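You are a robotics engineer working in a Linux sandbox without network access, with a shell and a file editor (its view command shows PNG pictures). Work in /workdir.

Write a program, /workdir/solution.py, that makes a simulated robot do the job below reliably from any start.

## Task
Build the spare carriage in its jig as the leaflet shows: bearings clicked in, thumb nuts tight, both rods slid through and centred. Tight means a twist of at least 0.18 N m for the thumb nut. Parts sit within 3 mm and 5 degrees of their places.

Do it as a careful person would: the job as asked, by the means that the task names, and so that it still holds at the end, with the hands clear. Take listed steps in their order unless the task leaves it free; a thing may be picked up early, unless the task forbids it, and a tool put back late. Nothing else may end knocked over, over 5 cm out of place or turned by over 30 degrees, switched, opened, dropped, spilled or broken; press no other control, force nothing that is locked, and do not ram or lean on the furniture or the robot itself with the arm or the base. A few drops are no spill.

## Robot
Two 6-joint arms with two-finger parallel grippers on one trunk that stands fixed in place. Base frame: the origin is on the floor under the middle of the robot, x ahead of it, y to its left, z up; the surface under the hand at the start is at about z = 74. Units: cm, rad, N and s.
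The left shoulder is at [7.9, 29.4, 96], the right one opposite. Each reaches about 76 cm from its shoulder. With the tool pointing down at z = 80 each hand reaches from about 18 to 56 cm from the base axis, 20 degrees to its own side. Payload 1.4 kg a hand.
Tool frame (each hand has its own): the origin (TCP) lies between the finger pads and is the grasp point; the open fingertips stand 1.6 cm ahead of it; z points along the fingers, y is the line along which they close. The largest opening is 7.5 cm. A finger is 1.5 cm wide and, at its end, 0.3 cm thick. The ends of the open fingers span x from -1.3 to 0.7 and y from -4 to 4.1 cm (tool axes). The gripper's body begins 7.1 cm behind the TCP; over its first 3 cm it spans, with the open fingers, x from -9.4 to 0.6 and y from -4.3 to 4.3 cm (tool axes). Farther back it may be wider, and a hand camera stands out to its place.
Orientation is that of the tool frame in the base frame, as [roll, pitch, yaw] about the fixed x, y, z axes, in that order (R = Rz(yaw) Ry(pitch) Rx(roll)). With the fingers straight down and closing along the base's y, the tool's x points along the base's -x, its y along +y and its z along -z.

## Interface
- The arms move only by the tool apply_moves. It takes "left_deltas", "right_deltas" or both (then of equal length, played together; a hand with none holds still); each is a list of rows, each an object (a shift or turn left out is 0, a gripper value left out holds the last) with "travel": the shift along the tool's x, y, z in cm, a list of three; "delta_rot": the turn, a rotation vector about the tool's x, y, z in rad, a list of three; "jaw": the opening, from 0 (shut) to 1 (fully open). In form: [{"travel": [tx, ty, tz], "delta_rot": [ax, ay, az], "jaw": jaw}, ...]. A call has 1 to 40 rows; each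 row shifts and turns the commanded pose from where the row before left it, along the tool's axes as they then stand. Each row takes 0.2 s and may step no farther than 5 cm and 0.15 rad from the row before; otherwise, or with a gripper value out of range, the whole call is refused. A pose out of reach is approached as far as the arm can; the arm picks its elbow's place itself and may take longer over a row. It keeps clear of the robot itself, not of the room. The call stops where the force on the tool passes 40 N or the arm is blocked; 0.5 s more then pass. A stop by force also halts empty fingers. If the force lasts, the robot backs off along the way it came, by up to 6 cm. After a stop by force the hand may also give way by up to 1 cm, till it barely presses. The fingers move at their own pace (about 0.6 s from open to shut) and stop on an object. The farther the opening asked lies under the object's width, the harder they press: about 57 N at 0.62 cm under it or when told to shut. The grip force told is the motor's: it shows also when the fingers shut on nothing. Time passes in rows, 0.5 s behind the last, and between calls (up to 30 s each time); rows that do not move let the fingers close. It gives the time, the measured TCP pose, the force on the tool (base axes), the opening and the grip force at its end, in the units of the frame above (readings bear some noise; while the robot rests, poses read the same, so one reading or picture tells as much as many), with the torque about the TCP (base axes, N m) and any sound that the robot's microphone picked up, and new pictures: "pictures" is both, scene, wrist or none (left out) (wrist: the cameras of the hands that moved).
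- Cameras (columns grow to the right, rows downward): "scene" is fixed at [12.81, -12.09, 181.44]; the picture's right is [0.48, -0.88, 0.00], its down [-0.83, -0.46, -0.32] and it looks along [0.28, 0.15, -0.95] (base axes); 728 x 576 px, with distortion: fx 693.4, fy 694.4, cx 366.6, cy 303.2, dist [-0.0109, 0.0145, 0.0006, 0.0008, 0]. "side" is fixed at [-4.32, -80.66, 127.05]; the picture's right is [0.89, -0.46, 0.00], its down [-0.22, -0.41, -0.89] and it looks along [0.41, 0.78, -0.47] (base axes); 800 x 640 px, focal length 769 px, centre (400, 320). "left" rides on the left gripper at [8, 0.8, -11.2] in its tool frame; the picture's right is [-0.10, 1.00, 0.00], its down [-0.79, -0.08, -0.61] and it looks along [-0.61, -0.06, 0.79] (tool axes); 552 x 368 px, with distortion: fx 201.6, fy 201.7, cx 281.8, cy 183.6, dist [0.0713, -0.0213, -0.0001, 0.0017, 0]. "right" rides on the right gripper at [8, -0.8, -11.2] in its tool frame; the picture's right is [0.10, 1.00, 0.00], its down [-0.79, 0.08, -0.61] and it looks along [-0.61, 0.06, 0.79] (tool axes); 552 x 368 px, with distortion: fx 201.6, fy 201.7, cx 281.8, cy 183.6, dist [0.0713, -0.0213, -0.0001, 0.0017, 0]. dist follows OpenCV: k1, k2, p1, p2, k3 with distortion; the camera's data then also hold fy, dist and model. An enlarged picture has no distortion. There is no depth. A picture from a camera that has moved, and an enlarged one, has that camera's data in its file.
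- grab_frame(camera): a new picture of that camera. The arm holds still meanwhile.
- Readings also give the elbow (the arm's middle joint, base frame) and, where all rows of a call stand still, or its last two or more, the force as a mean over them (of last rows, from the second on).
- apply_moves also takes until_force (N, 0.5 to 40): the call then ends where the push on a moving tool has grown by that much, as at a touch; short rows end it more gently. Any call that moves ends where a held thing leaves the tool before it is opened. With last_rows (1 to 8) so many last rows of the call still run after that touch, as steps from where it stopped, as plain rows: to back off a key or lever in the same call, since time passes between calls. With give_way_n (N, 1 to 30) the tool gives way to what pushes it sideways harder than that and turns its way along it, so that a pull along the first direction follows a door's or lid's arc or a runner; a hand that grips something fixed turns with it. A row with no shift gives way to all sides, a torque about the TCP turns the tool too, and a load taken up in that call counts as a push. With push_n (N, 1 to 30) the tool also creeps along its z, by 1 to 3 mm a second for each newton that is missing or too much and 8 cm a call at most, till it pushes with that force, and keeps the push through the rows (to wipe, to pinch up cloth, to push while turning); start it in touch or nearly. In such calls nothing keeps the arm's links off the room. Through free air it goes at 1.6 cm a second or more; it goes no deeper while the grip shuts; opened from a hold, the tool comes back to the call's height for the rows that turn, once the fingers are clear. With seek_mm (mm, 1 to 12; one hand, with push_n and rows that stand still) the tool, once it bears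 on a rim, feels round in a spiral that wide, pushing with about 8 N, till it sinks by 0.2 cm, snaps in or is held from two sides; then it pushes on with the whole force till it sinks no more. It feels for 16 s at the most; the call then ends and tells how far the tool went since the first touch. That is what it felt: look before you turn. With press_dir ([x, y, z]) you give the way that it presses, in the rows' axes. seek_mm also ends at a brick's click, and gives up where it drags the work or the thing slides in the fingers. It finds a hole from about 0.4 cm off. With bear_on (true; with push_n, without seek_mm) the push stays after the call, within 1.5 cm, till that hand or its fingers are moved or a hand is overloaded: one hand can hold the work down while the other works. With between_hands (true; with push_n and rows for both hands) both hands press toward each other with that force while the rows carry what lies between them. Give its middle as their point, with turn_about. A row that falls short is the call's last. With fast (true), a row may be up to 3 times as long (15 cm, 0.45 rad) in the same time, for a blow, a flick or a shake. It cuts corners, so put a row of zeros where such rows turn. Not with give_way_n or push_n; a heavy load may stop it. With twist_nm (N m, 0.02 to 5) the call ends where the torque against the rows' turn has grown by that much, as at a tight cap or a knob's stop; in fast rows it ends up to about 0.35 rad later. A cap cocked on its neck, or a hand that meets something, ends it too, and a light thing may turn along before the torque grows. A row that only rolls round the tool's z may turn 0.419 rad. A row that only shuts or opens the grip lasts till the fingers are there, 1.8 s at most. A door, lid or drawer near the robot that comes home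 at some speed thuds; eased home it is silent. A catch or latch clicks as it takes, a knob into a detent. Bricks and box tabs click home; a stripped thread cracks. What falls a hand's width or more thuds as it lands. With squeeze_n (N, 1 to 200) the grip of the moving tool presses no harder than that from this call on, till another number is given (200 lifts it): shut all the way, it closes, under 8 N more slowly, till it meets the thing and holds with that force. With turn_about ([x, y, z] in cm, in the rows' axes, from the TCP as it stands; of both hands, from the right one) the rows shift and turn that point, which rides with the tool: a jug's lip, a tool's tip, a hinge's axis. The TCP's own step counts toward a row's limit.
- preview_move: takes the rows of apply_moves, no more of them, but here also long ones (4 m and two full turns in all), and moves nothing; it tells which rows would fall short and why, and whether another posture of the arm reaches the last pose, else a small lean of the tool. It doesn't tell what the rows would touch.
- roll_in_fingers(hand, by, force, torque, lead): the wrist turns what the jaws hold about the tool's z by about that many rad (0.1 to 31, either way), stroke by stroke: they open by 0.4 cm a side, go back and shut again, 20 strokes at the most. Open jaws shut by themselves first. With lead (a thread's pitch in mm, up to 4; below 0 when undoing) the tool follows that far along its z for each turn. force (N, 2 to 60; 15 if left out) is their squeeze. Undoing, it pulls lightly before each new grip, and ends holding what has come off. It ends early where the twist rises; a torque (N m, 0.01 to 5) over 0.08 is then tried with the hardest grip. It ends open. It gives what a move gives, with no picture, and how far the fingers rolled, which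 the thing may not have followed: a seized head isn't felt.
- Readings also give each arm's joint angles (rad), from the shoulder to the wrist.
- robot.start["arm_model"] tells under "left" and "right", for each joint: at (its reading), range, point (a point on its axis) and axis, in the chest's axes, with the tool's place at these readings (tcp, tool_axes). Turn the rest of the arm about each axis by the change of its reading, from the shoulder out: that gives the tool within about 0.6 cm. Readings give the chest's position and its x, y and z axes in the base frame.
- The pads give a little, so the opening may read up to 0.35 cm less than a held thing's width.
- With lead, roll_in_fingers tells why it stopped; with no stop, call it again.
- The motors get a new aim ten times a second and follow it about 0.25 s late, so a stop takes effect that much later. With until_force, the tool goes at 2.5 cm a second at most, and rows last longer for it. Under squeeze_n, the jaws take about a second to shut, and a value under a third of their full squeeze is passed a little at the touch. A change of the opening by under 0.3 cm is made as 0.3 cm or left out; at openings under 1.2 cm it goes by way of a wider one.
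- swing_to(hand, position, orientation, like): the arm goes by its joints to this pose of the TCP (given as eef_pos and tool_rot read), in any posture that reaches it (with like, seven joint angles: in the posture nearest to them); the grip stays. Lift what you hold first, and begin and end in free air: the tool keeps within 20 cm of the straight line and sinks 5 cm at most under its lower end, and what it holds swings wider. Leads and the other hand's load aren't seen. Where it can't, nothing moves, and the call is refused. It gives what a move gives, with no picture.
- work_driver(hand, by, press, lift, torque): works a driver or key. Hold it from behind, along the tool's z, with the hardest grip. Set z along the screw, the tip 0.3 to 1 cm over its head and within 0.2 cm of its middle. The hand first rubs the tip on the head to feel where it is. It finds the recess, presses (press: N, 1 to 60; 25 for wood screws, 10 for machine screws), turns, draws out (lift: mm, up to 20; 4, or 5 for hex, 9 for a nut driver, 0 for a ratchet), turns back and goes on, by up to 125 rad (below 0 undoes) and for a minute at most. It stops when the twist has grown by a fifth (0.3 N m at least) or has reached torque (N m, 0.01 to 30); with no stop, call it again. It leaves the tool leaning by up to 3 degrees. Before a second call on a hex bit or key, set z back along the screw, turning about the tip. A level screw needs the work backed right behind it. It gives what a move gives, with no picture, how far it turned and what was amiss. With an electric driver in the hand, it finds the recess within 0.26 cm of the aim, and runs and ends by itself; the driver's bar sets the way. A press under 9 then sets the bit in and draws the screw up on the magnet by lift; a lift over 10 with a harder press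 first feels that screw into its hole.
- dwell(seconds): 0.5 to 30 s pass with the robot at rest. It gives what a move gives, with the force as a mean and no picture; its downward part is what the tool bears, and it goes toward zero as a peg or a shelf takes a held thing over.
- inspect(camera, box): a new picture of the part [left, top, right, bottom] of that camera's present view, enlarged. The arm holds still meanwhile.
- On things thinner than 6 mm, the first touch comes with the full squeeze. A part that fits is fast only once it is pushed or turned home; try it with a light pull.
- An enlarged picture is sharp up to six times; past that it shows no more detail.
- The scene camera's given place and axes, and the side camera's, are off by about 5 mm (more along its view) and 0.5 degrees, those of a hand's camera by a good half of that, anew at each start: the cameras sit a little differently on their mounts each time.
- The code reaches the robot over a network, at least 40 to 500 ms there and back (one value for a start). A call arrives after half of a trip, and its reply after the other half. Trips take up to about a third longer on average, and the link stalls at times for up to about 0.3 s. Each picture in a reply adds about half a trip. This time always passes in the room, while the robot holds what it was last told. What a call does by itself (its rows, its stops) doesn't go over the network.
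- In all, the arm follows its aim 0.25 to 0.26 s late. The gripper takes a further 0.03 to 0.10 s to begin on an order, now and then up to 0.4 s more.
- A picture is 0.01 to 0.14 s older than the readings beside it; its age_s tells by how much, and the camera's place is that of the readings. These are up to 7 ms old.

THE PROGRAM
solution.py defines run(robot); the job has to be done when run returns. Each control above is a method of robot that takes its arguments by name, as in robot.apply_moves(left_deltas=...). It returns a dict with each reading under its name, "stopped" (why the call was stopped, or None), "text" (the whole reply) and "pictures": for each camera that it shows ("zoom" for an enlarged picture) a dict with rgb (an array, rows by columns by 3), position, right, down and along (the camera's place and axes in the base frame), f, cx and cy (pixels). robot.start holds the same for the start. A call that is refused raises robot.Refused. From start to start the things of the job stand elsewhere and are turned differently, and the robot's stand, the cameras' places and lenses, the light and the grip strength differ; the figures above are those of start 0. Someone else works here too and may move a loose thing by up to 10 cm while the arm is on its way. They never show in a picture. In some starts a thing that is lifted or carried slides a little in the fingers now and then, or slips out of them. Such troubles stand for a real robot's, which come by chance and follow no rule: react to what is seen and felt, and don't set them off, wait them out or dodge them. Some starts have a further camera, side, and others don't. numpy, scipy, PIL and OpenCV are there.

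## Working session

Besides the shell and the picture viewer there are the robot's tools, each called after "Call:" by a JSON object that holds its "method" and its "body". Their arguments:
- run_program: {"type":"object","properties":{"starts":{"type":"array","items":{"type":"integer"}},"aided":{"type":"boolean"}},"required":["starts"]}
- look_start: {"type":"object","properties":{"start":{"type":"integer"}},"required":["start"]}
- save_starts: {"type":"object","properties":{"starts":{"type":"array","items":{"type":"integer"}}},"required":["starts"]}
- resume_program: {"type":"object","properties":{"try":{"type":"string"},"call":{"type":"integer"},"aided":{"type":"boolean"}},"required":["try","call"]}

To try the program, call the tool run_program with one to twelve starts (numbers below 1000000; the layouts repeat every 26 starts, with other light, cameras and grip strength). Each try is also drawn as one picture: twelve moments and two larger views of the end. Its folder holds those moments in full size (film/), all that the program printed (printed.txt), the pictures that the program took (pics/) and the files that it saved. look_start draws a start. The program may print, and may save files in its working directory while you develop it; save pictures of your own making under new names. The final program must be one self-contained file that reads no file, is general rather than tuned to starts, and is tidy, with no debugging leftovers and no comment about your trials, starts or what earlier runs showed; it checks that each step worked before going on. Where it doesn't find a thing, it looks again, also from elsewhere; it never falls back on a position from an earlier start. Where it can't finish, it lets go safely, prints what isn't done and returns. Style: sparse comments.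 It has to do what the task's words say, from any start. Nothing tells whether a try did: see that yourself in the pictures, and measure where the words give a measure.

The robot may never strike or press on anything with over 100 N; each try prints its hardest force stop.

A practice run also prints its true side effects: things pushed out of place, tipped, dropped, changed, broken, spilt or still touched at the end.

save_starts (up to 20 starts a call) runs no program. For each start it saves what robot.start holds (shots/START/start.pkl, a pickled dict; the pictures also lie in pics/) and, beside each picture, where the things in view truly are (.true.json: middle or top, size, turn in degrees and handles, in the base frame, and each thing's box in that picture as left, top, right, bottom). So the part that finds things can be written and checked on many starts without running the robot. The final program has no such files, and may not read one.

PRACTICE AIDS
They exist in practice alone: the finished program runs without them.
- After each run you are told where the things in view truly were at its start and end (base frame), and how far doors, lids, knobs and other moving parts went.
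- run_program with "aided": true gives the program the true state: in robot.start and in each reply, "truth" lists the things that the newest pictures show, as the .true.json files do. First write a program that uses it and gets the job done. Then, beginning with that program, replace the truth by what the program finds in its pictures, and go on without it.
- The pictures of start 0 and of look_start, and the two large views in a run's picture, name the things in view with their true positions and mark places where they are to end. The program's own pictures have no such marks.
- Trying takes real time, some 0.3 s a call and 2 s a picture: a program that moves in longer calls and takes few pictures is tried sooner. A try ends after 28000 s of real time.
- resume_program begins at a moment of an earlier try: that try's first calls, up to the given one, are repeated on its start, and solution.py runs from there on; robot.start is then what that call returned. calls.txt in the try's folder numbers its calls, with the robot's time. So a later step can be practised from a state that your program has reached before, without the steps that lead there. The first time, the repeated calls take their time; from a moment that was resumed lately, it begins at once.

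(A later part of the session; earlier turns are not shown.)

```bash
cd /workdir && cat src/c_models.py src/d_arm.py
```

```text
# ---------------------------------------------------------------- the things

# Carriage axes: origin in the middle of the base plate's top, the rods along y.
DECK = TABLE + 2.3
CORNERS = [(1, 1), (1, -1), (-1, 1), (-1, -1)]
CLIPS = [vec(4.2 * sx, 3.6 * sy, 1.05) for sx, sy in CORNERS]
PINS = [vec(1.3 * sx, 1.7 * sy, 1.9) for sx, sy in CORNERS]
STUDS = [vec(0, 4.8 * sy, 3.6) for sy in (1, -1)]


def disc(radius, z, material, x=0.0, y=0.0):
    return cylinder(radius, z - 0.002, z + 0.002, ANY, material, n=16, x=x, y=y)


def jig_solids():
    stand = [prism(oblong(0, 0, 7.35, 7.9), -2.3, -0.5, WOOD)]
    plate = [prism(oblong(0, 0, 5.6, 6.2, 0.4), -0.5, 0, DARK, GOLD)]
    for (sx, sy), (x, y, _), (px, py, top) in zip(CORNERS, CLIPS, PINS):
        stand += [prism(oblong(6.12 * sx, 1.4 * sy, 0.47, 0.59), -0.5, -0.07, DARK),
                  prism(oblong(2.4 * sx, 6.71 * sy, 0.99, 0.46), -0.5, -0.07, DARK)]
        plate += [prism(oblong(x, y, 1.1, 1.55), 0, 0.3, DARK),
                  cylinder(0.45, 0, 0.3, STEEL, n=12, x=px, y=py),
                  cylinder(0.25, 0.3, top - 0.18, STEEL, n=12, x=px, y=py),
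                  cylinder(0.25, top - 0.18, top, STEEL, n=12, x=px, y=py, top=0.16)]
        for s in (1, -1):
            plate += [prism(oblong(x + 0.96 * s, y, 0.13, 0.5), 0.3, 1.23, DARK),
                      prism(oblong(x, y + 1.4 * s, 0.6, 0.14), 0.3, 0.55, DARK)]
    for x, y, top in STUDS:
        plate += [cylinder(0.3, 0, top - 0.14, STEEL, n=12, y=y),
                  cylinder(0.3, top - 0.14, top, STEEL, n=12, y=y, top=0.21)]
    return stand, plate


STAND, PLATE = jig_solids()
JIG = STAND + PLATE


class Kind:
    """A shape; a round part has its axis along z."""

    def __init__(self, name, solids, radius=0.0, half=0.0):
        self.name, self.solids, self.radius, self.half = name, solids, radius, half
        points = []
        for s in solids:
            step = max(0.22, np.ptp(s.corners, axis=0).max() / 45)
            points += [np.linspace(a, b, 2 + int(norm(b - a) / step)) for a, b in s.corners[s.edges[:, :2]]]
        points = np.vstack(points)
        self.points = points[np.unique(np.round(points / 0.17), axis=0, return_index=True)[1]]
        self.slabs = [s for s in solids if np.sort(np.ptp(s.corners, axis=0))[1] > 2]

    def extent(self, axis):
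        """How far the part reaches below its middle."""
        return self.half * abs(axis[2]) + self.radius * math.hypot(axis[0], axis[1])


class Thing:
    def __init__(self, kind, pose, merit=0.0):
        self.kind, self.pose, self.merit = kind, pose, merit
        self.mounted = False


def bored(name, solids, radius, half, hole):
    return Kind(name, solids + [disc(hole, z, DARK) for z in (half, -half)], radius, half)


def blocks(name, material, *boxes):
    return Kind(name, [prism(oblong(*box[:4]), *box[4:], material) for box in boxes])


BEARING = bored("bearing", [cylinder(0.75, -1.2, 1.2, STEEL)], 0.75, 1.2, 0.57)
IDLER = bored("idler", [cylinder(0.9, 0.55, 0.7, BLUE), cylinder(0.65, -0.55, 0.55, BLUE),
                        cylinder(0.9, -0.7, -0.55, BLUE)], 0.9, 0.7, 0.3)
SPACER = bored("spacer", [cylinder(0.7, -1, 1, WHITE)], 0.7, 1.0, 0.33)
NUT = bored("nut", [cylinder(1.3, -0.25, 0.65, BRASS, creased=True), cylinder(0.7, -0.65, -0.25, BRASS)], 1.3, 0.65, 0.3)
ROD = Kind("rod", [cylinder(0.4, -10, 10, STEEL, n=16)], 0.4, 10.0)
COVER = Kind("cover", [prism(oblong(0, 0, 2.5, 6.2, 0.5), -0.25, 0.25, DARK, GOLD)]
             + [disc(0.33, 0.25, DARK, y=y) for y in (4.8, -4.8)])
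WANTED = {BEARING: 4, IDLER: 4, SPACER: 2, NUT: 2}
CARRIAGE, HOLDER = Kind("carriage", PLATE), Kind("jig", STAND)
BOARD = Kind("parts board", [prism(oblong(0, 0, 7, 10), 0, 0.8, WOOD)] + [
    solid for y in (-7.2, -2.4, 2.4, 7.2) for peg, ridge in ((4.7, -3.5), (0.1, -5.3))
    for solid in (cylinder(0.2, 0.8, 1.4, STEEL, n=8, x=peg, y=y), prism(oblong(ridge, y, 0.15, 0.6), 0.8, 1.15, WOOD))])
ROD_REST = blocks("rod rest", WOOD, (0, 0, 4, 6, 0, 0.6), *[(0, y, 3.3, 0.6, 0.6, 1.6) for y in (5, -5)],
                  *[(x, y, 0.15, 0.6, 1.6, 2) for y in (5, -5) for x in (-2.8, -1.6, 1.6, 2.8)])
COVER_REST = blocks("cover rest", WOOD, (0, 0, 2.2, 4.5, 0, 0.5), *[(0, y, 2.9, 0.55, 0, 1.4) for y in (3.7, -3.7)])
PLATFORM = blocks("robot's platform", DARK, (0, 0, 16.3, 43.7, 0, 10.8))
LEAFLET = Kind("leaflet", [Solid(*[[(0, y, 0), (17, y, 25.5), (19, y, 0)] for y in (-21.3, 21.3)], WHITE)])

# Gripper in tool axes. A finger's sections: z, x of its back, y of its inner and its outer face.
OPENING, FRONT = 7.5, 0.6
SECTIONS = [(1.49, -0.65, -0.02, 0.24), (-1.14, -2.81, 0.03, 0.71), (-4.5, -6.44, 0.45, 2.11)]


def finger_solids(width):
    solids = []
    for s in (1, -1):
        rings = [np.array([(x, s * (width / 2 + y), z) for x, y in
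                           ((FRONT, inner), (FRONT, outer), (back, outer), (back, inner))])
                 for z, back, inner, outer in SECTIONS]
        solids += [Solid(a, b, DARK) for a, b in zip(rings, rings[1:])]
    return solids + [prism(oblong(-4.4, 0, 5.1, max(4.3, width / 2 + 2.8)), -8.7, -4.5, SKIP)]


# ---------------------------------------------------------------- one arm

GAINS = vec(80, 80, 80, 10, 10, 10)                       # N m per rad
DRAG = vec(0.005, 0.028, 0.018, 0.023, 0.017, 0.014)      # how far friction holds a joint back
SLACK = vec(3.0, 2.2, 0.4, 0.9, 3.3, 2.1) / 1000          # play between a motor and its link
GRAIN = vec(0.6, 0.8, 1.0, 1.2, 1.5, 3.0) / 1000          # smaller steps are not made
# What the motors' readings miss (joint offsets, sag under weight, the stand's place): mean and spread.
USUAL = np.r_[np.zeros(6), -0.008, -0.003, -0.016, 0, np.zeros(3)]
UNKNOWN = np.r_[0.03, 0.025, 0.025, 0.04, 0.04, 0.05, 0.005, 0.005, 0.006, 0.006, 2.0, 2.0, 0.7]
JOINTS = np.arange(6)


class Setback(Exception):
    """A step went wrong and has to be tried anew."""


class Stuck(Exception):
    """The job can't be carried on."""


def twist(a, b):
    """The shift and turn that take pose a to pose b."""
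    return np.r_[b.p - a.p, rotvec(b.R @ a.R.T)]


class Arm:
    """Commands joint angles through the tool's rows, ahead of the joints by their friction."""

    def __init__(self, robot, side):
        self.robot, self.side, self.sign = robot, side, 1 if side == "left" else -1
        points = robot.start["arm_model"][side]["point"]
        self.kin = Kinematics(side, vec(*points[0][:2], points[1][2]) + np.round(robot.start["chest position"], 1))
        self.q, self.play = np.delete(robot.start[side + "_joint angles"], 2), np.zeros(6)
        self.read(robot.start)
        self.lens = robot.start["pictures"][side]
        first = Picture(self.lens)
        self.mount = self.eye = self.reading.inv() @ first.pose
        self.looks, self.tint = 1, table_tint(first, vec(-0.16, -0.2))
        self.errors, self.spread, self.trim = USUAL, np.diag(UNKNOWN ** 2), Pose()
        self.drag = np.array([DRAG, 0 * DRAG, -DRAG])
        self.jaw, self.held, self.hold, self.gripped = OPENING, None, Pose(), 0.0
        self.resume()

    def read(self, reply):
        self.reading = Pose(Rotation.from_euler("xyz", reply[self.side + "_tool_rot"]).as_matrix(),
                            reply[self.side + "_eef_pos"])
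        self.follow(self.sharpen(np.delete(reply[self.side + "_joint angles"], 2), self.reading, 0.035, 0.0018))
        self.width, self.stopped = reply[self.side + "_grip_width"], reply["stopped"]
        self.reply = reply
        self.clicked = "click" in reply["text"]

    def sharpen(self, q, pose, shift, turn):
        J, W = self.kin.jacobian(q), stiffness(shift, turn)
        return q + np.linalg.solve(J.T @ W @ J + np.eye(6) / 0.002 ** 2, J.T @ W @ twist(self.kin.forward(q), pose))

    def follow(self, q):
        self.q, self.play = q, np.clip(self.play + q - self.q, -SLACK, SLACK)

    def links(self):
        return self.q - self.play

    def resume(self):
        """Commands the arm to where it stands."""
        self.aim, here = self.q.copy(), self.kin.forward(self.q)
        self.read(self.robot.swing_to(hand=self.side, position=here.p.tolist(),
                                      orientation=Rotation.from_matrix(here.R).as_euler("xyz").tolist()))
        self.way, self.load = np.zeros(6, int), np.zeros(6)

    def bend(self, q, errors):
        pose, points, axes = self.kin.chain(q)
        masses = np.array([points[2], points[3], pose([-4.4, 0, -12])])
        levers = [(masses[min(j - 1, 2):] - points[j]).sum(0) for j in range(1, 5)]
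        weight = [a[0] * r[1] - a[1] * r[0] for a, r in zip(axes[1:5], levers)]
        return errors[:6] + np.r_[0, errors[6:10] * weight / vec(60, 40, 12, 5), 0]

    def model(self, q, errors):
        return self.kin.forward(q + self.bend(q, errors)).moved(errors[10:])

    def pose(self, q=None):
        return self.trim @ self.model(self.links() if q is None else q, self.errors)

    def solve(self, pose):
        """Link angles at which the tool has this pose, and the room left to the arm's limits."""
        bent, reach = self.kin.inverse((self.trim.inv() @ pose).moved(-self.errors[10:]))
        if reach < 0:
            return bent, reach
        q = bent - self.bend(bent, self.errors)
        straight = (UPPER + FORE) * (1 - math.cos(max(0.0, q[2] - ELBOW_SET) / 2))
        return q, min(reach, straight, 10 * float(np.min(np.minimum(q - LIMITS[:, 0], LIMITS[:, 1] - q))) - 0.3)

    def send(self, aims, **options):
        """Runs through these commanded joint angles, a row for each."""
        steps, last = [], self.aim
        for aim in aims:
            shift, turn = self.kin.forward(last).gap(self.kin.forward(aim))
            n = max(1, math.ceil(max(shift / 4.6, turn / 0.14)))
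            steps += [last + (aim - last) * (i + 1) / n for i in range(n)]
            last = aim
        for first in range(0, len(steps), 40):
            poses = [self.kin.forward(q) for q in [self.aim] + steps[first:first + 40]]
            rows = [{"travel": d.p.tolist(), "delta_rot": rotvec(d.R).tolist(), "jaw": self.jaw / OPENING}
                    for d in (a.inv() @ b for a, b in zip(poses, poses[1:]))]
            self.read(self.robot.apply_moves(**{self.side + "_deltas": rows}, **options))
            self.aim, stopped = steps[first + len(rows) - 1], self.stopped
            trace(self, len(rows))  #DBG
            if stopped:
                self.resume()
            if self.held and self.width < self.gripped - 0.45:
                raise Setback("the " + self.held.kind.name + " slipped out")
            if stopped:
                raise Setback(stopped)

    def glide(self, goals, force=None, free=True, rest=1):
        """Moves the links through these angles, ending with this force (N) on what the tool touches."""
        at, fresh = self.links(), np.zeros(6, bool)
        aim = self.q + np.clip(self.aim - self.load - self.q, self.drag[2], self.drag[0])
        before, load = self.load, np.zeros(6)
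        if force is not None:
            load = self.kin.jacobian(goals[-1])[:3].T @ force / 100 / GAINS
        aims, start = [], self.q
        for i, goal in enumerate(goals):
            moves = np.abs(goal - at) > GRAIN
            self.way = np.where(moves, np.sign(goal - at), self.way).astype(int)
            at, fresh = np.where(moves, goal, at), fresh | moves
            aim = np.where(moves, goal + self.way * SLACK + self.drag[1 - self.way, JOINTS], aim)
            aims.append(aim + before + (load - before) * (i + 1) / len(goals))
            self.follow(np.where(moves & (np.abs(goal - goals[-1]) > 0.03), goal + self.way * SLACK, self.q))
        self.load = load
        self.send(aims + aims[-1:] * rest)
        if free and force is None and not before.any():
            for j in np.flatnonzero(fresh):
                way = self.way[j]
                behind = self.aim[j] - self.q[j] + 0.002 * way * (abs(self.q[j] - start[j]) < GRAIN[j] / 2)
                behind = way * DRAG[j] + np.clip(behind - way * DRAG[j], -0.025, 0.025)
                self.drag[1 - way, j] += 0.75 * (behind - self.drag[1 - way, j])

    def sweep(self, a, b, step=3.5):
        """Joint angles from a to b, easing off toward the end."""
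        shift, angle = self.kin.forward(a).gap(self.kin.forward(b))
        n = math.ceil(1.4 * max(shift / step, angle / 0.11, np.abs(b - a).max() / 0.15)) + 1
        return [a + (b - a) * s * s * (3 - 2 * s) for s in np.arange(1, n + 1) / n]

    def line(self, a, b, step=1.0):
        """Joint angles along the straight way between two poses."""
        shift, angle = a.gap(b)
        n = max(1, math.ceil(1.3 * max(shift / step, angle / (0.06 * step))))
        return [self.solve(a.toward(b, math.sin(s * math.pi / 2)))[0] for s in np.arange(1, n + 1) / n]

    def move(self, pose, step=1.0, **options):
        self.glide(self.line(self.pose(), pose, step), **options)

    def miss(self, pose, point):
        """What a point of the tool still lacks of its place at this pose."""
        return pose(point) - self.pose()(point)

    def settle(self, pose, point, near=0.035, tries=4):
        """Brings a point of the tool to its place, moving as few joints as will do."""
        for _ in range(tries):
            here, J = self.pose(), self.kin.jacobian(self.links())
            J[:3] += np.cross(J[3:].T, here.R @ point).T
            weight = 1 / vec(0.02, 0.02, 0.04, 0.006, 0.006, 0.006)
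            error = np.r_[self.miss(pose, point), rotvec(pose.R @ here.R.T)] * weight
            if norm(error[:3]) < near / 0.02 and norm(error[3:]) < 3:
                return
            J, choices = J * weight[:, None], []
            for used in itertools.product((False, True), repeat=6):
                step = np.linalg.lstsq(J * used, error, rcond=1e-6)[0]
                step *= np.abs(step) > GRAIN
                noise = GRAIN * np.where(step * self.way < 0, 2.0, 0.6) * (step != 0)
                choices.append((norm(error - J @ step) ** 2 + norm(J * noise) ** 2, step))
            step = min(choices, key=lambda c: c[0])[1]
            if not step.any():
                return
            self.glide([self.links() + step])

    def open(self, width):
        self.held, self.jaw = None, min(width, OPENING)
        self.send([self.aim])

    def shut(self, force):
        self.jaw = 0.0
        self.send([self.aim] * 2, squeeze_n=force)

    def camera(self):
        return self.pose() @ self.eye

    def box(self, points, least=1.0):
        """The part of the camera's view that holds these points."""
        lens, local = self.lens, self.camera().inv()(points)
        n = local[:, :2] / np.maximum(local[:, 2:], 1)
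        r = np.minimum(np.sum(n * n, 1, keepdims=True), 2.5)
        uv = lens["f"] * n * (1 + lens["dist"][0] * r + lens["dist"][1] * r * r) + [lens["cx"], lens["cy"]]
        size = vec(*lens["rgb"].shape[1::-1])
        lo, hi = np.clip(uv.min(0), 0, size), np.clip(uv.max(0), 0, size)
        half = size / 2 * np.clip(((hi - lo) / size).max(), 1 / 6, 1 / least)
        middle = np.clip((lo + hi) / 2, half, size - half)
        return np.r_[middle - half, middle + half]

    def look(self, box):
        pic = Picture(self.robot.inspect(camera=self.side, box=np.round(box).astype(int).tolist())["pictures"]["zoom"])
        self.looks += 1
        self.mount = self.mount.toward(self.reading.inv() @ pic.pose, 1 / max(self.looks, 12))
        self.follow(self.sharpen(self.q, pic.pose @ self.mount.inv(), 0.008, 0.0004))
        pic.pose, pic.links, pic.tint = self.camera(), self.links(), self.tint
        pic.hand = finger_solids(self.width), self.eye.inv()
        keep(self, pic)  #DBG
        return pic

    def look_at(self, points, least=1.0):
        return self.look(self.box(points, least))

    def find_fingers(self):
        """Measures where the camera sits on the gripper."""
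        solids, nominal = finger_solids(self.width), self.mount.inv()
        pic = self.look_at(self.pose()(np.vstack([s.corners for s in solids[:4]])))
        fit = Fit([pic], solids, slide(pic, solids, nominal, (), 25), stiffness(0.3, 0.003), prior=nominal)
        if fit.support > 0.7:
            self.eye = fit.pose.inv()
        return fit.support > 0.7

    def expect(self, place):
        """A fixed thing's pose before the camera, its change with the arm's errors, and its spread."""
        seen = lambda errors: (self.model(self.links(), errors) @ self.eye).inv() @ place
        pose = seen(self.errors)
        H = np.array([twist(pose, seen(self.errors + d)) for d in 1e-4 * np.eye(len(UNKNOWN))]).T / 1e-4
        return pose, H, H @ self.spread @ H.T

    def learn(self, place, fit):
        """Corrects the arm's model by a fitted view of a thing whose place is known."""
        noise = np.linalg.inv(fit.information) + np.linalg.inv(stiffness(0.12, 0.003))
        before = self.errors
        for _ in range(2):
            pose, H, spread = self.expect(place)
            gain = self.spread @ H.T @ np.linalg.inv(spread + noise)
            self.errors = before + gain @ (twist(pose, fit.pose) + H @ (self.errors - before))
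        self.spread = self.spread - gain @ H @ self.spread

    def anchor(self, place, seen):
        """Trims the model, for moves close by, so that a thing seen at this pose is at its place."""
        self.trim = place @ (self.camera() @ seen).inv() @ self.trim
```

```bash
cd /workdir && cat src/e_find.py src/f_plan.py
```

```text
# ---------------------------------------------------------------- finding things

CELL = 0.25
AREA = (14, -66, 96, 62)


def grid(z, cell=CELL, area=AREA):
    x, y = np.meshgrid(np.arange(area[0], area[2], cell), np.arange(area[1], area[3], cell), indexing="ij")
    return np.stack([x, y, np.full_like(x, z)], -1)


def look_up(pic, image, points):
    """The image's values at these points, and which of them the picture shows."""
    uv = pic.project(points)
    seen = pic.inside(uv, 1) & (pic.pose.inv()(points)[..., 2] > 3)
    return sample(image, uv), seen & (sample(shade(pic, [pic.hand], 0.3), uv) < 0.5)


def shade(pic, scene, margin=0.0):
    """The part of the picture that these solids (with poses in the camera's axes) cover."""
    mask = np.zeros((pic.h, pic.w), np.uint8)
    for solids, pose in scene:
        for s in solids:
            local = pose(s.corners)
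            if local[:, 2].max() > 2:
                hull = cv2.convexHull(np.round(pic.pixel(local)).astype(np.int32))
                cv2.fillConvexPoly(mask, hull, 1)
                width = round(2 * margin * pic.f / max(local[:, 2].mean(), 6))
                if width > 1:
                    cv2.polylines(mask, [hull], True, 1, width)
    return mask.astype(np.float32)


def chroma(rgb):
    light = np.log(rgb + 8)
    return np.stack([light[..., 0] - light[..., 1], light[..., 2] - light[..., 1]], -1)


def table_tint(pic, guess):
    hues = chroma(pic.smooth(0.8)[::4, ::4]).reshape(-1, 2)
    for reach in (0.16, 0.08):
        near = np.linalg.norm(hues - guess, axis=1) < reach
        if near.mean() > 0.15:
            guess = np.median(hues[near], 0)
    return guess


def off_table(pic):
    """Each pixel's hue, as a difference from the table's."""
    return chroma(pic.smooth(max(0.8, pic.f / 700))) - table_tint(pic, pic.tint).astype(np.float32)


def colours(pic):
    """How far each pixel looks like the green table, like wood or gold, and like paper."""
    red, blue = np.moveaxis(off_table(pic), -1, 0)
    green = ramp(np.hypot(red, 0.7 * blue), 0.16, 0.09)
    warm = ramp(red, 0.18, 0.28) * ramp(blue - red, -0.2, -0.35)
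    paper = ramp(red, 0.07, 0.13) * ramp(blue - red, -0.3, -0.2) * ramp(pic.smooth(0.8)[..., 1], 80, 120)
    return np.stack([green, warm, paper], -1).astype(np.float32)


def mosaic(pics, z):
    """The colours on one level as seen from above, each place from its best view."""
    points, total, weights = grid(z), 0.0, 1e-30
    for pic in pics:
        view, seen = look_up(pic, colours(pic), points)
        ray = points - pic.pose.p
        weight = seen * (pic.f * np.abs(ray[..., 2]) / np.linalg.norm(ray, axis=-1) ** 3) ** 6
        total, weights = total + view * weight[..., None], weights + weight
    return (total / weights[..., None]).astype(np.float32), points


def within(x, y, hx, hy):
    return (np.abs(x) < hx) & (np.abs(y) < hy)


def match(contrast, points, inside, around, yaws, size):
    """Where and how turned a shape stands out best from its surroundings."""
    u, v = np.meshgrid(*[np.arange(-size, size + 0.01, CELL)] * 2, indexing="ij")
    found = []
    for yaw in yaws:
        x, y = (u * math.cos(a) + v * math.sin(a) for a in (yaw, yaw + math.pi / 2))
        a, b = inside(x, y), around(x, y) & ~inside(x, y)
        score = cv2.filter2D(contrast, -1, (a / a.sum() - b / b.sum()).astype(np.float32), borderType=cv2.BORDER_CONSTANT)
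        i = np.unravel_index(score.argmax(), score.shape)
        found.append((score[i] / 2, Pose(rot(yaw * UP), points[i])))
    return max(found, key=lambda f: f[0])


def find_slab(pics, z, hx, hy, taken):
    """Searches for a wooden or golden oblong away from the things already found."""
    view, points = mosaic(pics, z)
    contrast = view[..., 1] - view[..., 0]
    for thing in taken:
        local, size = thing.pose.inv()(points), np.abs(thing.kind.points).max(0)
        contrast[within(local[..., 0], local[..., 1], size[0] + 0.3, size[1] + 0.3)] = -0.3
    return match(contrast, points, lambda x, y: within(x, y, hx, hy), lambda x, y: within(x, y, hx + 1.5, hy + 1.5),
                 np.arange(-90, 90, 3) * RAD, math.ceil(math.hypot(hx, hy)) + 2)


def find_leaflet(pics):
    view, points = mosaic(pics, TABLE)
    return match(view[..., 2] - view[..., 0], points, lambda x, y: within(x - 0.6, y, 0.6, 21),
                 lambda x, y: within(x + 0.4, y, 1.6, 23), np.arange(-45, 45, 1.5) * RAD, 24)


def find_table(pics):
    """The outline of the table's top, as far as it was seen."""
    view, points = mosaic(pics, TABLE)
    green = cv2.morphologyEx((view[..., 0] > 0.5).astype(np.uint8), cv2.MORPH_OPEN, np.ones((5, 5)))
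    labels, n = ndimage.label(green)
    large = np.flatnonzero(np.bincount(labels.ravel(), minlength=n + 1)[1:] > 1500) + 1
    hull = cv2.convexHull(points[np.isin(labels, large)][:, :2].astype(np.float32))
    return prism(cv2.approxPolyDP(hull, 0.4, True)[:, 0], TABLE - 1, TABLE, ANY)


def inset(table, points):
    """How far these points lie inside the table's outline."""
    return np.min(table.offsets[:-2] - points @ table.normals[:-2].T, -1)


def find_jig(pic):
    """Searches a picture for four dark clips on a yellow plate; gives the best fit."""
    cell = 0.4
    points = grid(DECK + 0.3, cell)
    warm, seen = look_up(pic, colours(pic)[..., 1], points)
    u, v = np.meshgrid(*[np.arange(-24, 25) * cell] * 2, indexing="ij")
    found = []
    for yaw in np.arange(-90, 90, 10) * RAD:
        for scale in (0.88, 1.0, 1.13):
            x, y = (np.abs(u * math.cos(a) + v * math.sin(a)) / scale for a in (yaw, yaw + math.pi / 2))
            clips = within(x - 4.2, y - 3.6, 1.0, 1.4)
            plate = within(x, y, 7, 7.5) & ~within(x - 4.2, y - 3.6, 1.5, 2.0)
            score = cv2.filter2D(warm * seen, -1, (plate / plate.sum() - clips / clips.sum()).astype(np.float32))
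            i = np.unravel_index(score.argmax(), score.shape)
            found.append((score[i], yaw, scale, vec(*points[i][:2], DECK)))
    fits = []
    for _, yaw, scale, place in sorted(found, key=lambda f: -f[0])[:6]:
        pose = pic.pose.inv() @ Pose(rot(yaw * UP), place)
        pose = slide(pic, JIG, Pose(pose.R, pose.p / scale), [pic.hand], 12, turns=np.arange(-2, 3) * 0.04)
        fits.append(Fit([pic], JIG, pose, stiffness(3, 0.08), [pic.hand], reaches=(10, 7, 4, 2.5)))
    return max(fits, key=lambda fit: fit.support * min(fit.count, 150))


def attitudes(kind):
    """The directions in which a loose part's axis may point."""
    rings = [(0, 1), (28, 6), (58, 10)] + ([(90, 12), (180, 1)] if kind is NUT else [(90, 24)])
    return [math.cos(tilt * RAD) * UP + math.sin(tilt * RAD) * level(2 * math.pi * k / n)
            for tilt, n in rings for k in range(n // 2 if n == 24 else n)]


def floor_at(things, point):
    """The height of what a part at this place rests on."""
    tops = [TABLE]
    for t in things:
        if t.kind in (BOARD, HOLDER, CARRIAGE, COVER, ROD_REST):
            slab, local = t.kind.solids[0].corners, t.pose.inv()(point)
            if within(local[0], local[1], *slab[:, :2].max(0)):
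                tops.append(t.pose.p[2] + slab[:, 2].max())
    return max(tops)


class PartFinder:
    """Finds small parts in one picture by their hue, and fits their outlines."""

    def __init__(self, pic, things, table, doubt=0.5):
        self.pic, self.things, self.table = pic, things, table
        seen = lambda kinds: [(t.kind.solids, pic.pose.inv() @ t.pose) for t in things if t.kind in kinds]
        self.hue = off_table(pic)
        wood = shade(pic, seen([BOARD, HOLDER, COVER, COVER_REST, ROD_REST]), doubt) > 0
        warm = wood & (colours(pic)[..., 1] > 0.8)
        tint = np.median(self.hue[warm], 0) if warm.sum() > 400 else vec(0.34, -0.23)
        distance = np.linalg.norm(self.hue, axis=2)
        distance[wood] = np.minimum(distance, np.linalg.norm(self.hue - tint, axis=2) - 0.04)[wood]
        mounted = [(t.kind.solids, pic.pose.inv() @ t.pose) for t in things if t.mounted]
        dark = [([s for s in solids if s.material[-1] != WOOD and s.material[-1] != GOLD], pose)
                for solids, pose in seen([CARRIAGE, HOLDER, ROD, LEAFLET])]
        self.hidden = np.maximum(shade(pic, dark + mounted, doubt), shade(pic, [pic.hand], 0.25))
        self.odd = (ramp(distance, 0.06, 0.15) * (1 - self.hidden)).astype(np.float32)
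        self.others = [pic.hand] + seen([BOARD, HOLDER, COVER])

    def shows(self, point):
        uv = self.pic.project(footprint(point, 1.0, 0.5))
        return self.pic.inside(uv).all() and sample(self.hidden, uv).mean() < 0.15

    def seeds(self):
        points = grid(TABLE + 1)
        odd, seen = look_up(self.pic, self.odd, points)
        odd = cv2.GaussianBlur(odd * seen * (inset(self.table, points) > -0.5), (0, 0), 0.45 / CELL)
        peaks = (odd > 0.3) & (odd == cv2.dilate(odd, np.ones((9, 9))))
        found = []
        for point in points[peaks][np.argsort(-odd[peaks])]:
            if inset(self.table, point) > 0.3 and all(norm(point - p) > 1.3 for p in found):
                found.append(point)
        return found

    def kinds(self, uv, scale):
        """The kinds of part that have the hue seen here."""
        around = uv + 0.5 * scale * np.stack(np.meshgrid(*[np.linspace(-1, 1, 7)] * 2), -1)
        odd = sample(self.odd, around) > 0.5
        if odd.sum() < 6:
            return []
        red, blue = np.median(sample(self.hue, around)[odd], 0)
        if blue - red > 0.45:
            return [IDLER]
        return [NUT] if blue < -0.15 else [NUT, BEARING, SPACER]

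    def outlines(self, kind, uv, scale):
        """Poses at which this kind's silhouette covers the odd pixels, the best first."""
        pic, k, m = self.pic, scale / 12, 48
        around = uv + k * np.stack(np.meshgrid(*[np.arange(-m, m + 1)] * 2), -1)
        known = (1 - sample(self.hidden, around)) * pic.inside(around)
        odd = (sample(self.odd, around) * known + 0.3 * (1 - known)).astype(np.float32)
        floor, found = floor_at(self.things, pic.on_level(uv, TABLE + 1.3)), []
        for axis in attitudes(kind):
            z = floor + kind.extent(axis)
            pose, mask = Pose(about(axis), pic.on_level(uv, z)), np.zeros((69, 69), np.uint8)
            for s in kind.solids[:-2]:
                px = (pic.project(pose(s.corners)) - uv) / k + 34
                cv2.fillConvexPoly(mask, cv2.convexHull(np.round(px * 8).astype(np.int32)), 1, shift=3)
            rim = cv2.dilate(mask, np.ones((9, 9))) - mask
            score = cv2.matchTemplate(odd, (mask / mask.sum() - rim / rim.sum()).astype(np.float32), cv2.TM_CCORR)
            v, u = np.unravel_index(score.argmax(), score.shape)
            usual = abs(axis[2]) < 0.1 if kind is BEARING else axis[2] > 0.99
            found.append((score[v, u] + 0.04 * usual, Pose(pose.R, pic.on_level(uv + k * vec(u - 14, v - 14), z))))
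        return sorted(found, key=lambda f: -f[0])

    def face(self, kind, pose):
        """Brightness round the bore at the end that faces the camera, against the surroundings."""
        pic, light = self.pic, self.pic.smooth(0.8)[..., 1]
        facing = -unit(pose.p) @ pose.R[:, 2]
        uv = pic.pixel(pose(ring(0.8 if kind is NUT else 0.48, math.copysign(kind.half, facing), 16)))
        uv = uv[pic.inside(uv) & (sample(self.hidden, uv) < 0.5)]
        near = (shade(pic, [(kind.solids, pose)], 1.5) > 0) & (self.odd < 0.2) & (self.hidden < 0.5)
        if abs(facing) < 0.3 or len(uv) < 6 or not near.any():
            return None
        return np.median(sample(light, uv)) / np.percentile((np.where(self.hue[..., 0] > 0.2, 0.85, 1) * light)[near], 70)

    def likeness(self, kind, pose, grey):
        """A bearing's ends are dark, a spacer's bright, and a nut is grey only where it glares."""
        upward = abs((self.pic.pose.R @ pose.R)[2, 2])
        usual = 0.1 * (upward < 0.25 if kind is BEARING else upward > 0.95)
        if not grey:
            return usual
        face = self.face(kind, pose)
        if face is None:
            return usual + {BEARING: 0.0, SPACER: -0.15, NUT: -0.6}[kind]
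        bounds = {BEARING: (1.0, 0.65), SPACER: (0.5 + 0.3 * upward, 0.75 + 0.3 * upward), NUT: (1.0, 1.25)}[kind]
        return usual + 0.6 * ramp(face, *bounds) - 0.55

    def part_at(self, point, tries=2):
        pic, uv = self.pic, self.pic.project(point)
        scale, found = pic.f / pic.pose.inv()(point)[2], []
        kinds = self.kinds(uv, scale)
        for kind in kinds:
            for score, pose in self.outlines(kind, uv, scale)[:tries]:
                if score > 0.4:
                    firm = stiffness(vec(0.5, 0.5, 0.3), 0.15, pic.pose.R.T)
                    fit = Fit([pic], kind.solids, pic.pose.inv() @ pose, firm, self.others, spacing=max(1.5, scale / 12),
                              reaches=(max(3, 0.3 * scale), max(2.5, 0.12 * scale), 2.5))
                    merit = score + fit.support * min(1, fit.count / 40) + self.likeness(kind, fit.pose, len(kinds) > 1)
                    found.append(Thing(kind, pic.pose @ fit.pose, merit))
                    found[-1].info = (score, fit.support, fit.count, merit); found[-1].fit = fit  #DBG
        return max(found, key=lambda t: t.merit, default=None)

    def parts(self):
        found = [self.part_at(seed) for seed in self.seeds()]
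        return distinct([t for t in found if t and t.merit > 1.15])


def distinct(things, apart=1.4):
    """The best of those that stand at one place."""
    kept = []
    for thing in sorted(things, key=lambda t: -t.merit):
        if all(norm((thing.pose.p - t.pose.p)[:2]) > apart for t in kept):
            kept.append(thing)
    return kept


# ---------------------------------------------------------------- planning

TILTS = np.r_[-30:45:5, 44, 47, 50, 52] * RAD
CLEAR = 0.1


class Hull:
    """Several convex solids, each grown by a margin."""

    def __init__(self, solids, margins):
        self.normals = np.vstack([s.normals for s in solids]).T
        self.offsets = np.concatenate([s.offsets + m for s, m in zip(solids, margins)])
        self.starts = np.cumsum([0] + [len(s.offsets) for s in solids[:-1]])

    def distance(self, points):
        return np.maximum.reduceat(points @ self.normals - self.offsets, self.starts, 1).min(1)


class Hand:
    """The gripper with its wrist and camera, for keeping clear of things."""

    def __init__(self, sign, width):
        across = lambda side, y0, y1: Solid(*[[(x, y, z) for x, z in side] for y in (y0, y1)], DARK)
        solids = finger_solids(width)[:4] + [
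            across([(0.6, -4.5), (-6.5, -4.5), (-9.5, -5), (-9.5, -6), (0.6, -6)], -width / 2 - 2.4, width / 2 + 2.4),
            prism(oblong(-4.45, 0, 5.05, max(4.3, width / 2 + 2.8)), -8.7, -6, DARK),
            cylinder(2.9, -19, -8.7, DARK, n=8, x=-4.4),
            prism(oblong(-7.5, 0, 6, 3.3), -20, -14, DARK),
            prism(oblong(3, 0.4 * sign, 5, 0.9), -12.9, -11.7, DARK),
            across([(8.9, -11), (10.2, -12.3), (8.6, -13.9), (7, -12.3)], 0.8 * sign - 1.2, 0.8 * sign + 1.2)]
        margins = [0, 0.1, 0, 0.1, 0.3, 0.4, 0.8, 1.0, 0.4, 0.35]
        self.hull = Hull(solids, margins)
        self.corners = np.vstack([s.corners for s in solids])
        self.margins = np.repeat(margins, [len(s.corners) for s in solids])


hand_of = functools.lru_cache(None)(Hand)


class Room:
    """What the hand has to keep clear of."""

    def __init__(self, things):
        self.points = np.vstack([t.pose(t.kind.points) for t in things])
        slabs = [s.placed(t.pose) for t in things for s in t.kind.slabs]
        self.slabs = Hull(slabs, [0.0] * len(slabs))
        self.tree = spatial.cKDTree(self.points)

    def distance(self, points):
        return min(self.gap(points).min(), self.tree.query(points)[0].min())

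    def gap(self, points):
        return np.minimum(points[:, 2] - TABLE, self.slabs.distance(points))

    def clearance(self, arm, tool, width):
        hand = hand_of(arm.sign, round(width, 1))
        least = np.min(self.gap(tool(hand.corners)) - hand.margins)
        if least > 0:
            local = (self.points - tool.p) @ tool.R
            near = (np.abs(local[:, 1]) < 8) & (np.abs(local[:, 0] + 1.5) < 14) & (np.abs(local[:, 2] + 9) < 13)
            least = min(least, hand.hull.distance(local[near]).min(initial=9))
        return least

    def ease(self, arm, tool, widths, clear=CLEAR):
        """How well the arm can take up this pose from above; None if it can't."""
        q, spare = arm.solve(tool)
        if spare < 0.12 or arm.solve(tool.moved(4 * UP))[1] < 0.05:
            return None
        least = 9
        for pose, width in [(tool, w) for w in widths] + [(tool.moved(1.2 * UP), widths[0])]:
            least = min(least, self.clearance(arm, pose, width))
            if least < clear:
                return None
        return (min(least, 0.6) / 0.6 + 0.8 * math.sqrt(min(spare, 2.5) / 2.5)
                - 0.3 * math.acos(-tool.R[2, 2]) - 0.1 * abs(q[5]))


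class Grip:
    """A way to take a thing: the tool's pose, the thing's pose in the tool, and its width."""

    def __init__(self, tool, hold, width, cost=0.0):
        self.tool, self.hold, self.width, self.cost = tool, hold, width, cost
        self.key = tuple(np.round(np.r_[hold.R[:, 2] * 12, hold.p * 4]).astype(int))


def pinch(R, centre, depth):
    """The tool's pose with its fingers' lowest corner this far below a point between them."""
    anchor = vec(0.5 * np.clip(-R[2, 0] / 0.64, -1, 1), 0, 1.49)
    lowest = min(R[2] @ vec(x, 0, 1.49) for x in (FRONT, -0.65))
    return Pose(R, vec(*(centre - R @ anchor)[:2], centre[2] - depth - lowest))


def small_grips(part):
    kind, centre, axis = part.kind, part.pose.p, part.pose.R[:, 2]
    upright = abs(axis[2]) > 0.995
    if upright:
        axis = np.sign(axis[2]) * UP
    if kind is not NUT and axis[2] < 0:
        axis = -axis
    below = min(kind.extent(axis), 1.0) - 0.3
    for yaw in (0 if upright else math.atan2(axis[1], axis[0])) + np.arange(36) * 10 * RAD:
        for tilt in TILTS:
            R = tool_axes(yaw, tilt)
            local = R.T @ axis
            skew = math.asin(min(1, abs(local[1])))
            if skew < (12 if abs(axis[2]) > 0.5 else 31) * RAD:
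                tool, width, local = pinch(R, centre, below), 2 * kind.radius, unit(local * (1, 0, 1))
            elif skew > 78 * RAD and kind is BEARING:
                tool, width, local, skew = pinch(R, centre, 0.32), 2 * kind.half, vec(0, 1, 0), math.pi / 2 - skew
            else:
                continue
            if kind is not NUT and local[2] > 0:
                local = -local
            grip = Grip(tool, Pose(about(local), tool.inv()(centre)), width, 1.5 * skew)
            grip.span = width * math.cos(skew) + 2 * (kind.half + kind.radius - width / 2) * math.sin(skew)
            yield grip


def cover_grips(cover):
    for yaw, tilt, roll in itertools.product((90, -90), range(0, 55, 5), (0, 6, -6, 11, -11)):
        R = cover.pose.R @ rot(roll * RAD * vec(0, 1, 0)) @ tool_axes(yaw * RAD, tilt * RAD)
        for y in (0, -1.8, 1.8, -5.2, 5.2):
            tool = pinch(R, cover.pose([0, y, 0]), 0.65 + 2.5 * abs(roll) * RAD)
            grip = Grip(tool, tool.inv() @ cover.pose, 5.0, 0.05 * abs(y) + 0.04 * abs(roll))
            grip.span, grip.key = 5.0, (yaw, tilt, roll, y)
            yield grip


def rod_grips(rod):
    for sign, tilt, lean, ahead in itertools.product((1, -1), (20, 30), range(-40, 41, 8), (17.0,)):
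        axis = sign * rod.pose.R[:, 2]
        R = rot(lean * RAD * axis) @ tool_axes(math.atan2(axis[1], axis[0]), tilt * RAD)
        tool = Pose(R, rod.pose.p + (10 - ahead) * axis - R @ vec(0, 0, 0.6))
        grip = Grip(tool, Pose(about(R.T @ axis), tool.inv()(rod.pose.p)), 0.8, 0.02 * (30 - tilt) + 0.004 * abs(lean))
        grip.span = 0.8
        yield grip


def grips(thing):
    return {COVER: cover_grips, ROD: rod_grips}.get(thing.kind, small_grips)(thing)


def seatings(kind, place):
    """The poses in which a thing fills its place."""
    if kind is COVER:
        return [place, place @ Pose(rot(math.pi * UP))]
    flips = (0,) if kind in (NUT, ROD) else (0, math.pi)
    return [place @ Pose(rot([flip, 0, 0]) @ rot(spin * UP)) for flip in flips for spin in np.arange(0, 360, 6) * RAD]


def best(choices):
    """Of (merit, ...) tuples, the best one that has a merit."""
    return max((c for c in choices if c[0] is not None), key=lambda c: c[0], default=None)
```

```bash
cd /workdir && cat src/g_bench.py
```

```text
# ---------------------------------------------------------------- moving about and looking

TILES = ([20, 0, 296, 184], [256, 0, 532, 184])
# Poses to look from, for the left arm and mirrored for the right: x, y, z, heading, tilt.
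VIEWS = [(30, 35, 100, 0, 0), (30, 12, 100, -15, 0), (52, 22, 102, -5, 20)]
MORE_VIEWS = [(40, 42, 100, 15, 10), (42, 4, 98, -30, 15), (24, 24, 97, -10, -5), (55, 36, 102, 8, 25)]
JIG_VIEWS = [(44, 10, 98, 0, 10), (44, -4, 98, -15, 20), (36, 18, 99, 0, 0), (52, 16, 100, 0, 20)]
PARKED = (26, 48, 98, 35, 5)


def footprint(centre, radius, height=1.0):
    return np.vstack([ring(radius, z, 12) for z in (-height, height)]) + centre


class Bench:
    """The two arms, and what is known of the things on the table."""

    def __init__(self, robot):
        self.arms = self.right, self.left = Arm(robot, "right"), Arm(robot, "left")
        self.things = [Thing(PLATFORM, Pose(p=TABLE * UP))]
        self.jig = self.table = self.busy = None

    def room(self, *without):
        return Room([t for t in self.things if t not in without])

    def loose(self, *kinds):
        return [t for t in self.things if t.kind in kinds and not t.mounted]

    def raised(self, arm, q, height):
        J = arm.kin.jacobian(q)
        out = unit((arm.pose(q).p - arm.kin.base) * (1, 1, 0))
        step = np.linalg.solve(np.array([out @ J[:3, 1:3], J[2, 1:3]]) + [[0, -6], [0, 0]], [-0.3 * height, height])
        return np.clip(q + np.r_[0, step, 0, 0, 0], LIMITS[:, 0] + 0.04, LIMITS[:, 1] - 0.04)

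    def travel(self, arm, pose, jaw=None):
        """Goes to a pose in free air, rising on the way as far as is needed to clear things."""
        if self.busy not in (None, arm):
            self.park(self.busy)
        self.busy = arm
        if norm(pose.p - arm.pose().p) > 12:
            arm.trim = Pose()
        room, start, goal = self.room(arm.held), arm.links(), arm.solve(pose)[0]
        width = max(arm.width, jaw or 0)

        def clearance(q):
            tool = arm.pose(q)
            load = room.distance((tool @ arm.hold)(arm.held.kind.points)) if arm.held else 9
            return min(room.clearance(arm, tool, width), load)

        enough, routes = min(2.0, 0.8 * clearance(start), 0.8 * clearance(goal)), []
        for height in (0, 3, 6, 10, 15):
            stops = [start, self.raised(arm, start, height), self.raised(arm, goal, height), goal] if height else [start, goal]
            least = min(clearance(q) for a, b in zip(stops, stops[1:]) for q in arm.sweep(a, b, 1.5))
            routes.append((least, [q for a, b in zip(stops, stops[1:]) for q in arm.sweep(a, b)]))
            if least >= enough:
                break
        if jaw is not None:
            arm.jaw = min(jaw, OPENING)
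        note('travel', arm.side, pose.p, 'rise', height, 'least', float(best(routes)[0]))  #DBG
        arm.glide(best(routes)[1], rest=2)

    def visit(self, arm, view, jaw=None):
        x, y, z, heading, tilt = view
        pose = Pose(tool_axes(arm.sign * heading * RAD, tilt * RAD), [x, arm.sign * y, z])
        while arm.solve(pose)[1] < 0.2 and pose.p[2] > 92:
            pose = pose.moved(-UP)
        self.travel(arm, pose, jaw)

    def park(self, arm):
        self.busy = arm
        self.visit(arm, PARKED)
        self.busy = None

    def rise(self, arm, height, step=1.5):
        here = arm.pose()
        while height > 1 and arm.solve(here.moved(height * UP))[1] < 0.03:
            height -= 1
        arm.move(here.moved(height * UP), step, free=False)

    def assembly(self):
        """The carriage as far as it is built."""
        return PLATE + [s.placed(self.jig.inv() @ t.pose) for t in self.things if t.mounted for s in t.kind.solids]

    def occluders(self, arm, pic):
        return [pic.hand] + ([(arm.held.kind.solids, arm.eye.inv() @ arm.hold)] if arm.held else [])

    def sight(self, arm, pics=None):
        """Fits the jig in a picture, and corrects the arm's model by it."""
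        pics = pics or [arm.look_at(self.jig(footprint(-UP, 11)))]
        pose, _, spread = arm.expect(self.jig)
        doubt, solids, others = math.sqrt(max(np.linalg.eigvalsh(spread[:2, :2]))), STAND + self.assembly(), self.occluders(arm, pics[0])
        span = int(np.clip(pics[0].f / max(pose.p[2], 5) * (2.5 * doubt + 0.6), 12, 120))
        start = slide(pics[0], solids, pose, others, span, turns=np.arange(-2, 3) * 0.035 if doubt > 1 else (0.0,))
        firm = np.linalg.inv(4 * spread + np.linalg.inv(stiffness(0.5, 0.015)))
        fit = Fit(pics, solids, start, firm, others, prior=pose, reaches=(10, 7, 4, 2.5))
        note('sight', arm.side, 'doubt', doubt, 'sup', fit.support, fit.count, twist(pose, fit.pose) * [1, 1, 1, 57, 57, 57]); snap('sight', fit, pics)  #DBG
        if fit.support < 0.6 or fit.count < 100:
            return False
        arm.learn(self.jig, fit)
        arm.anchor(self.jig, fit.pose)
        return True

    def locate_jig(self):
        arm = self.right
        for view in JIG_VIEWS:
            self.visit(arm, view, 0.0)
            pic = arm.look([115, 0, 437, 215])
            fit = find_jig(pic)
            note('jig', fit.support, fit.count); snap('jig', fit, [pic])  #DBG
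            if fit.support > 0.62 and fit.count > 150:
                seen = pic.pose @ fit.pose
                self.jig = Pose(rot(wrap(math.atan2(seen.R[1, 0], seen.R[0, 0]), math.pi) * UP), vec(*seen.p[:2], DECK))
                if seen.R[:, 0] @ self.jig.R[:, 0] < 0:
                    fit.pose = fit.pose @ Pose(rot(math.pi * UP))
                arm.learn(self.jig, fit)
                self.things += [Thing(HOLDER, self.jig), Thing(CARRIAGE, self.jig)]
                return
        raise Stuck("the jig was not found")

    def calibrate(self, arm):
        """Looks at the jig from several sides, to learn how the arm's readings err."""
        out = unit((self.jig.p - arm.kin.base) * (1, 1, 0))
        seen = 0
        for turn, tilt, height, aside in ((0, 15, 18, 0), (35, 20, 13, 0), (-35, 30, 9, 0), (0, 45, 8, 0),
                                          (-20, 10, 12, 14), (20, 25, 16, 6), (0, 30, 14, -4), (-15, 20, 18, 4)):
            pose = Pose(tool_axes(math.atan2(out[1], out[0]) + arm.sign * turn * RAD, tilt * RAD),
                        self.jig.p + height * UP - 0.6 * height * math.tan(tilt * RAD) * out + vec(-1, arm.sign * aside, 0))
            for _ in range(10):
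                if arm.solve(pose)[1] > 0.5:
                    self.travel(arm, pose)
                    seen += self.sight(arm)
                    break
                pose = pose.moved(-2 * out)
            if seen == 5:
                return
        if seen < 3:
            raise Stuck("the " + arm.side + " hand's camera did not find the jig")

    def scan(self, arm, views):
        pics = []
        for view in views:
            self.visit(arm, view, 0.0)
            pics += [arm.look(tile) for tile in TILES]
        return pics

    def survey(self):
        for arm in self.arms:
            if not arm.find_fingers():
                self.visit(arm, VIEWS[0])
                arm.find_fingers()
        self.park(self.left)
        self.locate_jig()
        pics = []
        for arm in self.arms:
            self.calibrate(arm)
            pics += self.scan(arm, VIEWS[::-1])
        if not self.find_fixtures(pics):
            pics += self.scan(self.left, MORE_VIEWS) + self.scan(self.right, MORE_VIEWS)
            if not self.find_fixtures(pics):
                raise Stuck("the cover or the rods were not found")
        self.list_parts(pics)

    def find_fixtures(self, pics):
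        self.table = find_table(pics)
        found = [Thing(HOLDER, self.jig)]
        for kind, z, hx, hy in ((BOARD, 0.8, 7, 10), (COVER_REST, 1.9, 2.5, 6.2), (ROD_REST, 0.8, 4, 6)):
            merit, pose = find_slab(pics, TABLE + z, hx, hy, found)
            found.append(Thing(kind, pose.moved(-z * UP), merit))
        merit, pose = find_leaflet(pics)
        found.append(Thing(LEAFLET, pose, merit))
        _, board, cover_rest, rod_rest, leaflet = found
        note('fixtures', [(t.kind.name, round(float(t.merit), 2), t.pose.p[:2]) for t in found])  #DBG
        if min(cover_rest.merit, rod_rest.merit) < 0.65:
            return False
        self.things += [t for t in found[1:] if t.merit > 0.5] + [Thing(COVER, cover_rest.pose.moved(1.65 * UP), 2)]
        self.things += [Thing(ROD, rod_rest.pose @ Pose(about(vec(0, 1, 0)), [x, 0, 2]), 2) for x in (2.2, -2.2)]
        return True

    def list_parts(self, pics):
        found = distinct([t for pic in pics for t in PartFinder(pic, self.things, self.table, 0.8).parts()])
        self.things = [t for t in self.things if t not in self.loose(*WANTED)] + found
        for t in found: note('part', t.kind.name, t.pose.p, t.pose.R[:, 2], float(t.merit))  #DBG

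    def refit(self, pic, thing, shift=0.4):
        """Corrects the place of a flat thing that stands on the table or on its rest."""
        firm = stiffness(vec(shift, shift, 0.15), vec(0.004, 0.004, 0.03), pic.pose.R.T)
        pose, scale = pic.pose.inv() @ thing.pose, pic.f / norm(thing.pose.p - pic.pose.p)
        fit = Fit([pic], thing.kind.solids, pose, firm, [pic.hand], reaches=(0.7 * scale, 0.3 * scale, 5, 2.5))
        note('refit', thing.kind.name, fit.support, fit.count, (pic.pose @ fit.pose).p - thing.pose.p); snap('refit', fit, [pic])  #DBG
        if fit.support > 0.5 and fit.count > 40:
            seen = pic.pose @ fit.pose
            thing.pose = Pose(rot(rotvec(seen.R)[2] * UP), vec(*seen.p[:2], thing.pose.p[2]))

    def look_around(self, arm, centre, radius):
        """Brings the parts near a place up to date; gives those that were seen."""
        pic = arm.look_at(footprint(centre, radius))
        if norm(centre - self.jig.p) < 14:
            self.sight(arm, [pic])
            pic.pose = arm.camera()
        for thing in self.loose(BOARD, COVER):
            if np.linalg.norm(thing.pose(thing.kind.points) - centre, axis=1).min() < 5:
                self.refit(pic, thing)
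        finder = PartFinder(pic, self.things, self.table)
        found = [t for t in finder.parts() if norm(t.pose.p - centre) < 2 * radius]
        for thing in self.loose(*WANTED):
            if finder.shows(thing.pose.p) and norm(thing.pose.p - centre) < radius or any(
                    norm(thing.pose.p - t.pose.p) < 1.6 for t in found):
                self.things.remove(thing)
        self.things += found
        for t in found: note('  seen', t.kind.name, t.pose.p, t.pose.R[:, 2], np.round(t.info, 2)); snap('seen', t.fit, [pic])  #DBG
        return found

    def measure(self, arm, part):
        """Fits a loose part in a close picture; its size tells how high the hand is."""
        pic = arm.look_at(footprint(part.pose.p, 2.0))
        solids, pose, others = part.kind.solids, pic.pose.inv() @ part.pose, [pic.hand]
        scale = pic.f / pose.p[2]
        fits = [Fit([pic], solids, start, stiffness(0.4, 0.12), others, reaches=(0.2 * scale, 0.08 * scale, 3, 2.5))
                for start in (pose, slide(pic, solids, pose, others, int(0.8 * scale)))]
        fit = max(fits, key=lambda f: f.support)
        seen = pic.pose @ fit.pose
        axis = seen.R[:, 2]
        if abs(axis[2]) > 0.997 or abs(axis[2]) < 0.06:
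            resting = unit(axis * ((0, 0, 1) if abs(axis[2]) > 0.5 else (1, 1, 0)))
            seen, axis = seen.turned(swing(axis, resting)), resting
        lift = floor_at(self.things, seen.p) + part.kind.extent(axis) - seen.p[2]
        note('measure', part.kind.name, fit.support, fit.count, seen.p - part.pose.p, (pic.pose @ fit.pose).R[:, 2], 'lift', float(lift)); snap('measure', fit, [pic])  #DBG
        if fit.support < 0.5 or fit.count < 30:
            return False
        lift *= abs(lift) < 0.55
        arm.trim, part.pose = arm.trim.moved(lift * UP), seen.moved(lift * UP)
        return True

    def measure_held(self, arm, pic=None):
        """Fits the held thing between the fingers."""
        kind, tool = arm.held.kind, arm.eye.inv()
        pic = pic or arm.look_at((arm.pose() @ arm.hold)(kind.points * 1.15))
        firm, scale = stiffness(vec(0.3, 0.05, 0.3), vec(0.03, 0.15, 0.03), tool.R), pic.f / 14
        fits = []
        for x, z, turn in [(0, 0, 0)] + list(itertools.product((0, -0.4, 0.4), (0, 0.4, -0.3), (0, 0.35, -0.35))):
            start = tool @ arm.hold.moved([x, 0, z]).turned([0, turn, 0])
            fits.append(Fit([pic], kind.solids, start, firm, [pic.hand], reaches=(0.15 * scale, 0.06 * scale, 3, 2.5)))
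            if fits[-1].support > 0.72:
                break
        fit = max(fits, key=lambda f: f.support * min(f.count, 60))
        note('held', kind.name, fit.support, fit.count, len(fits), twist(arm.hold, arm.eye @ fit.pose) * [1, 1, 1, 57, 57, 57], 'w', float(arm.width)); snap('held', fit, [pic])  #DBG
        if fit.support > 0.45 and fit.count > 25:
            arm.hold = arm.eye @ fit.pose
        return pic
```

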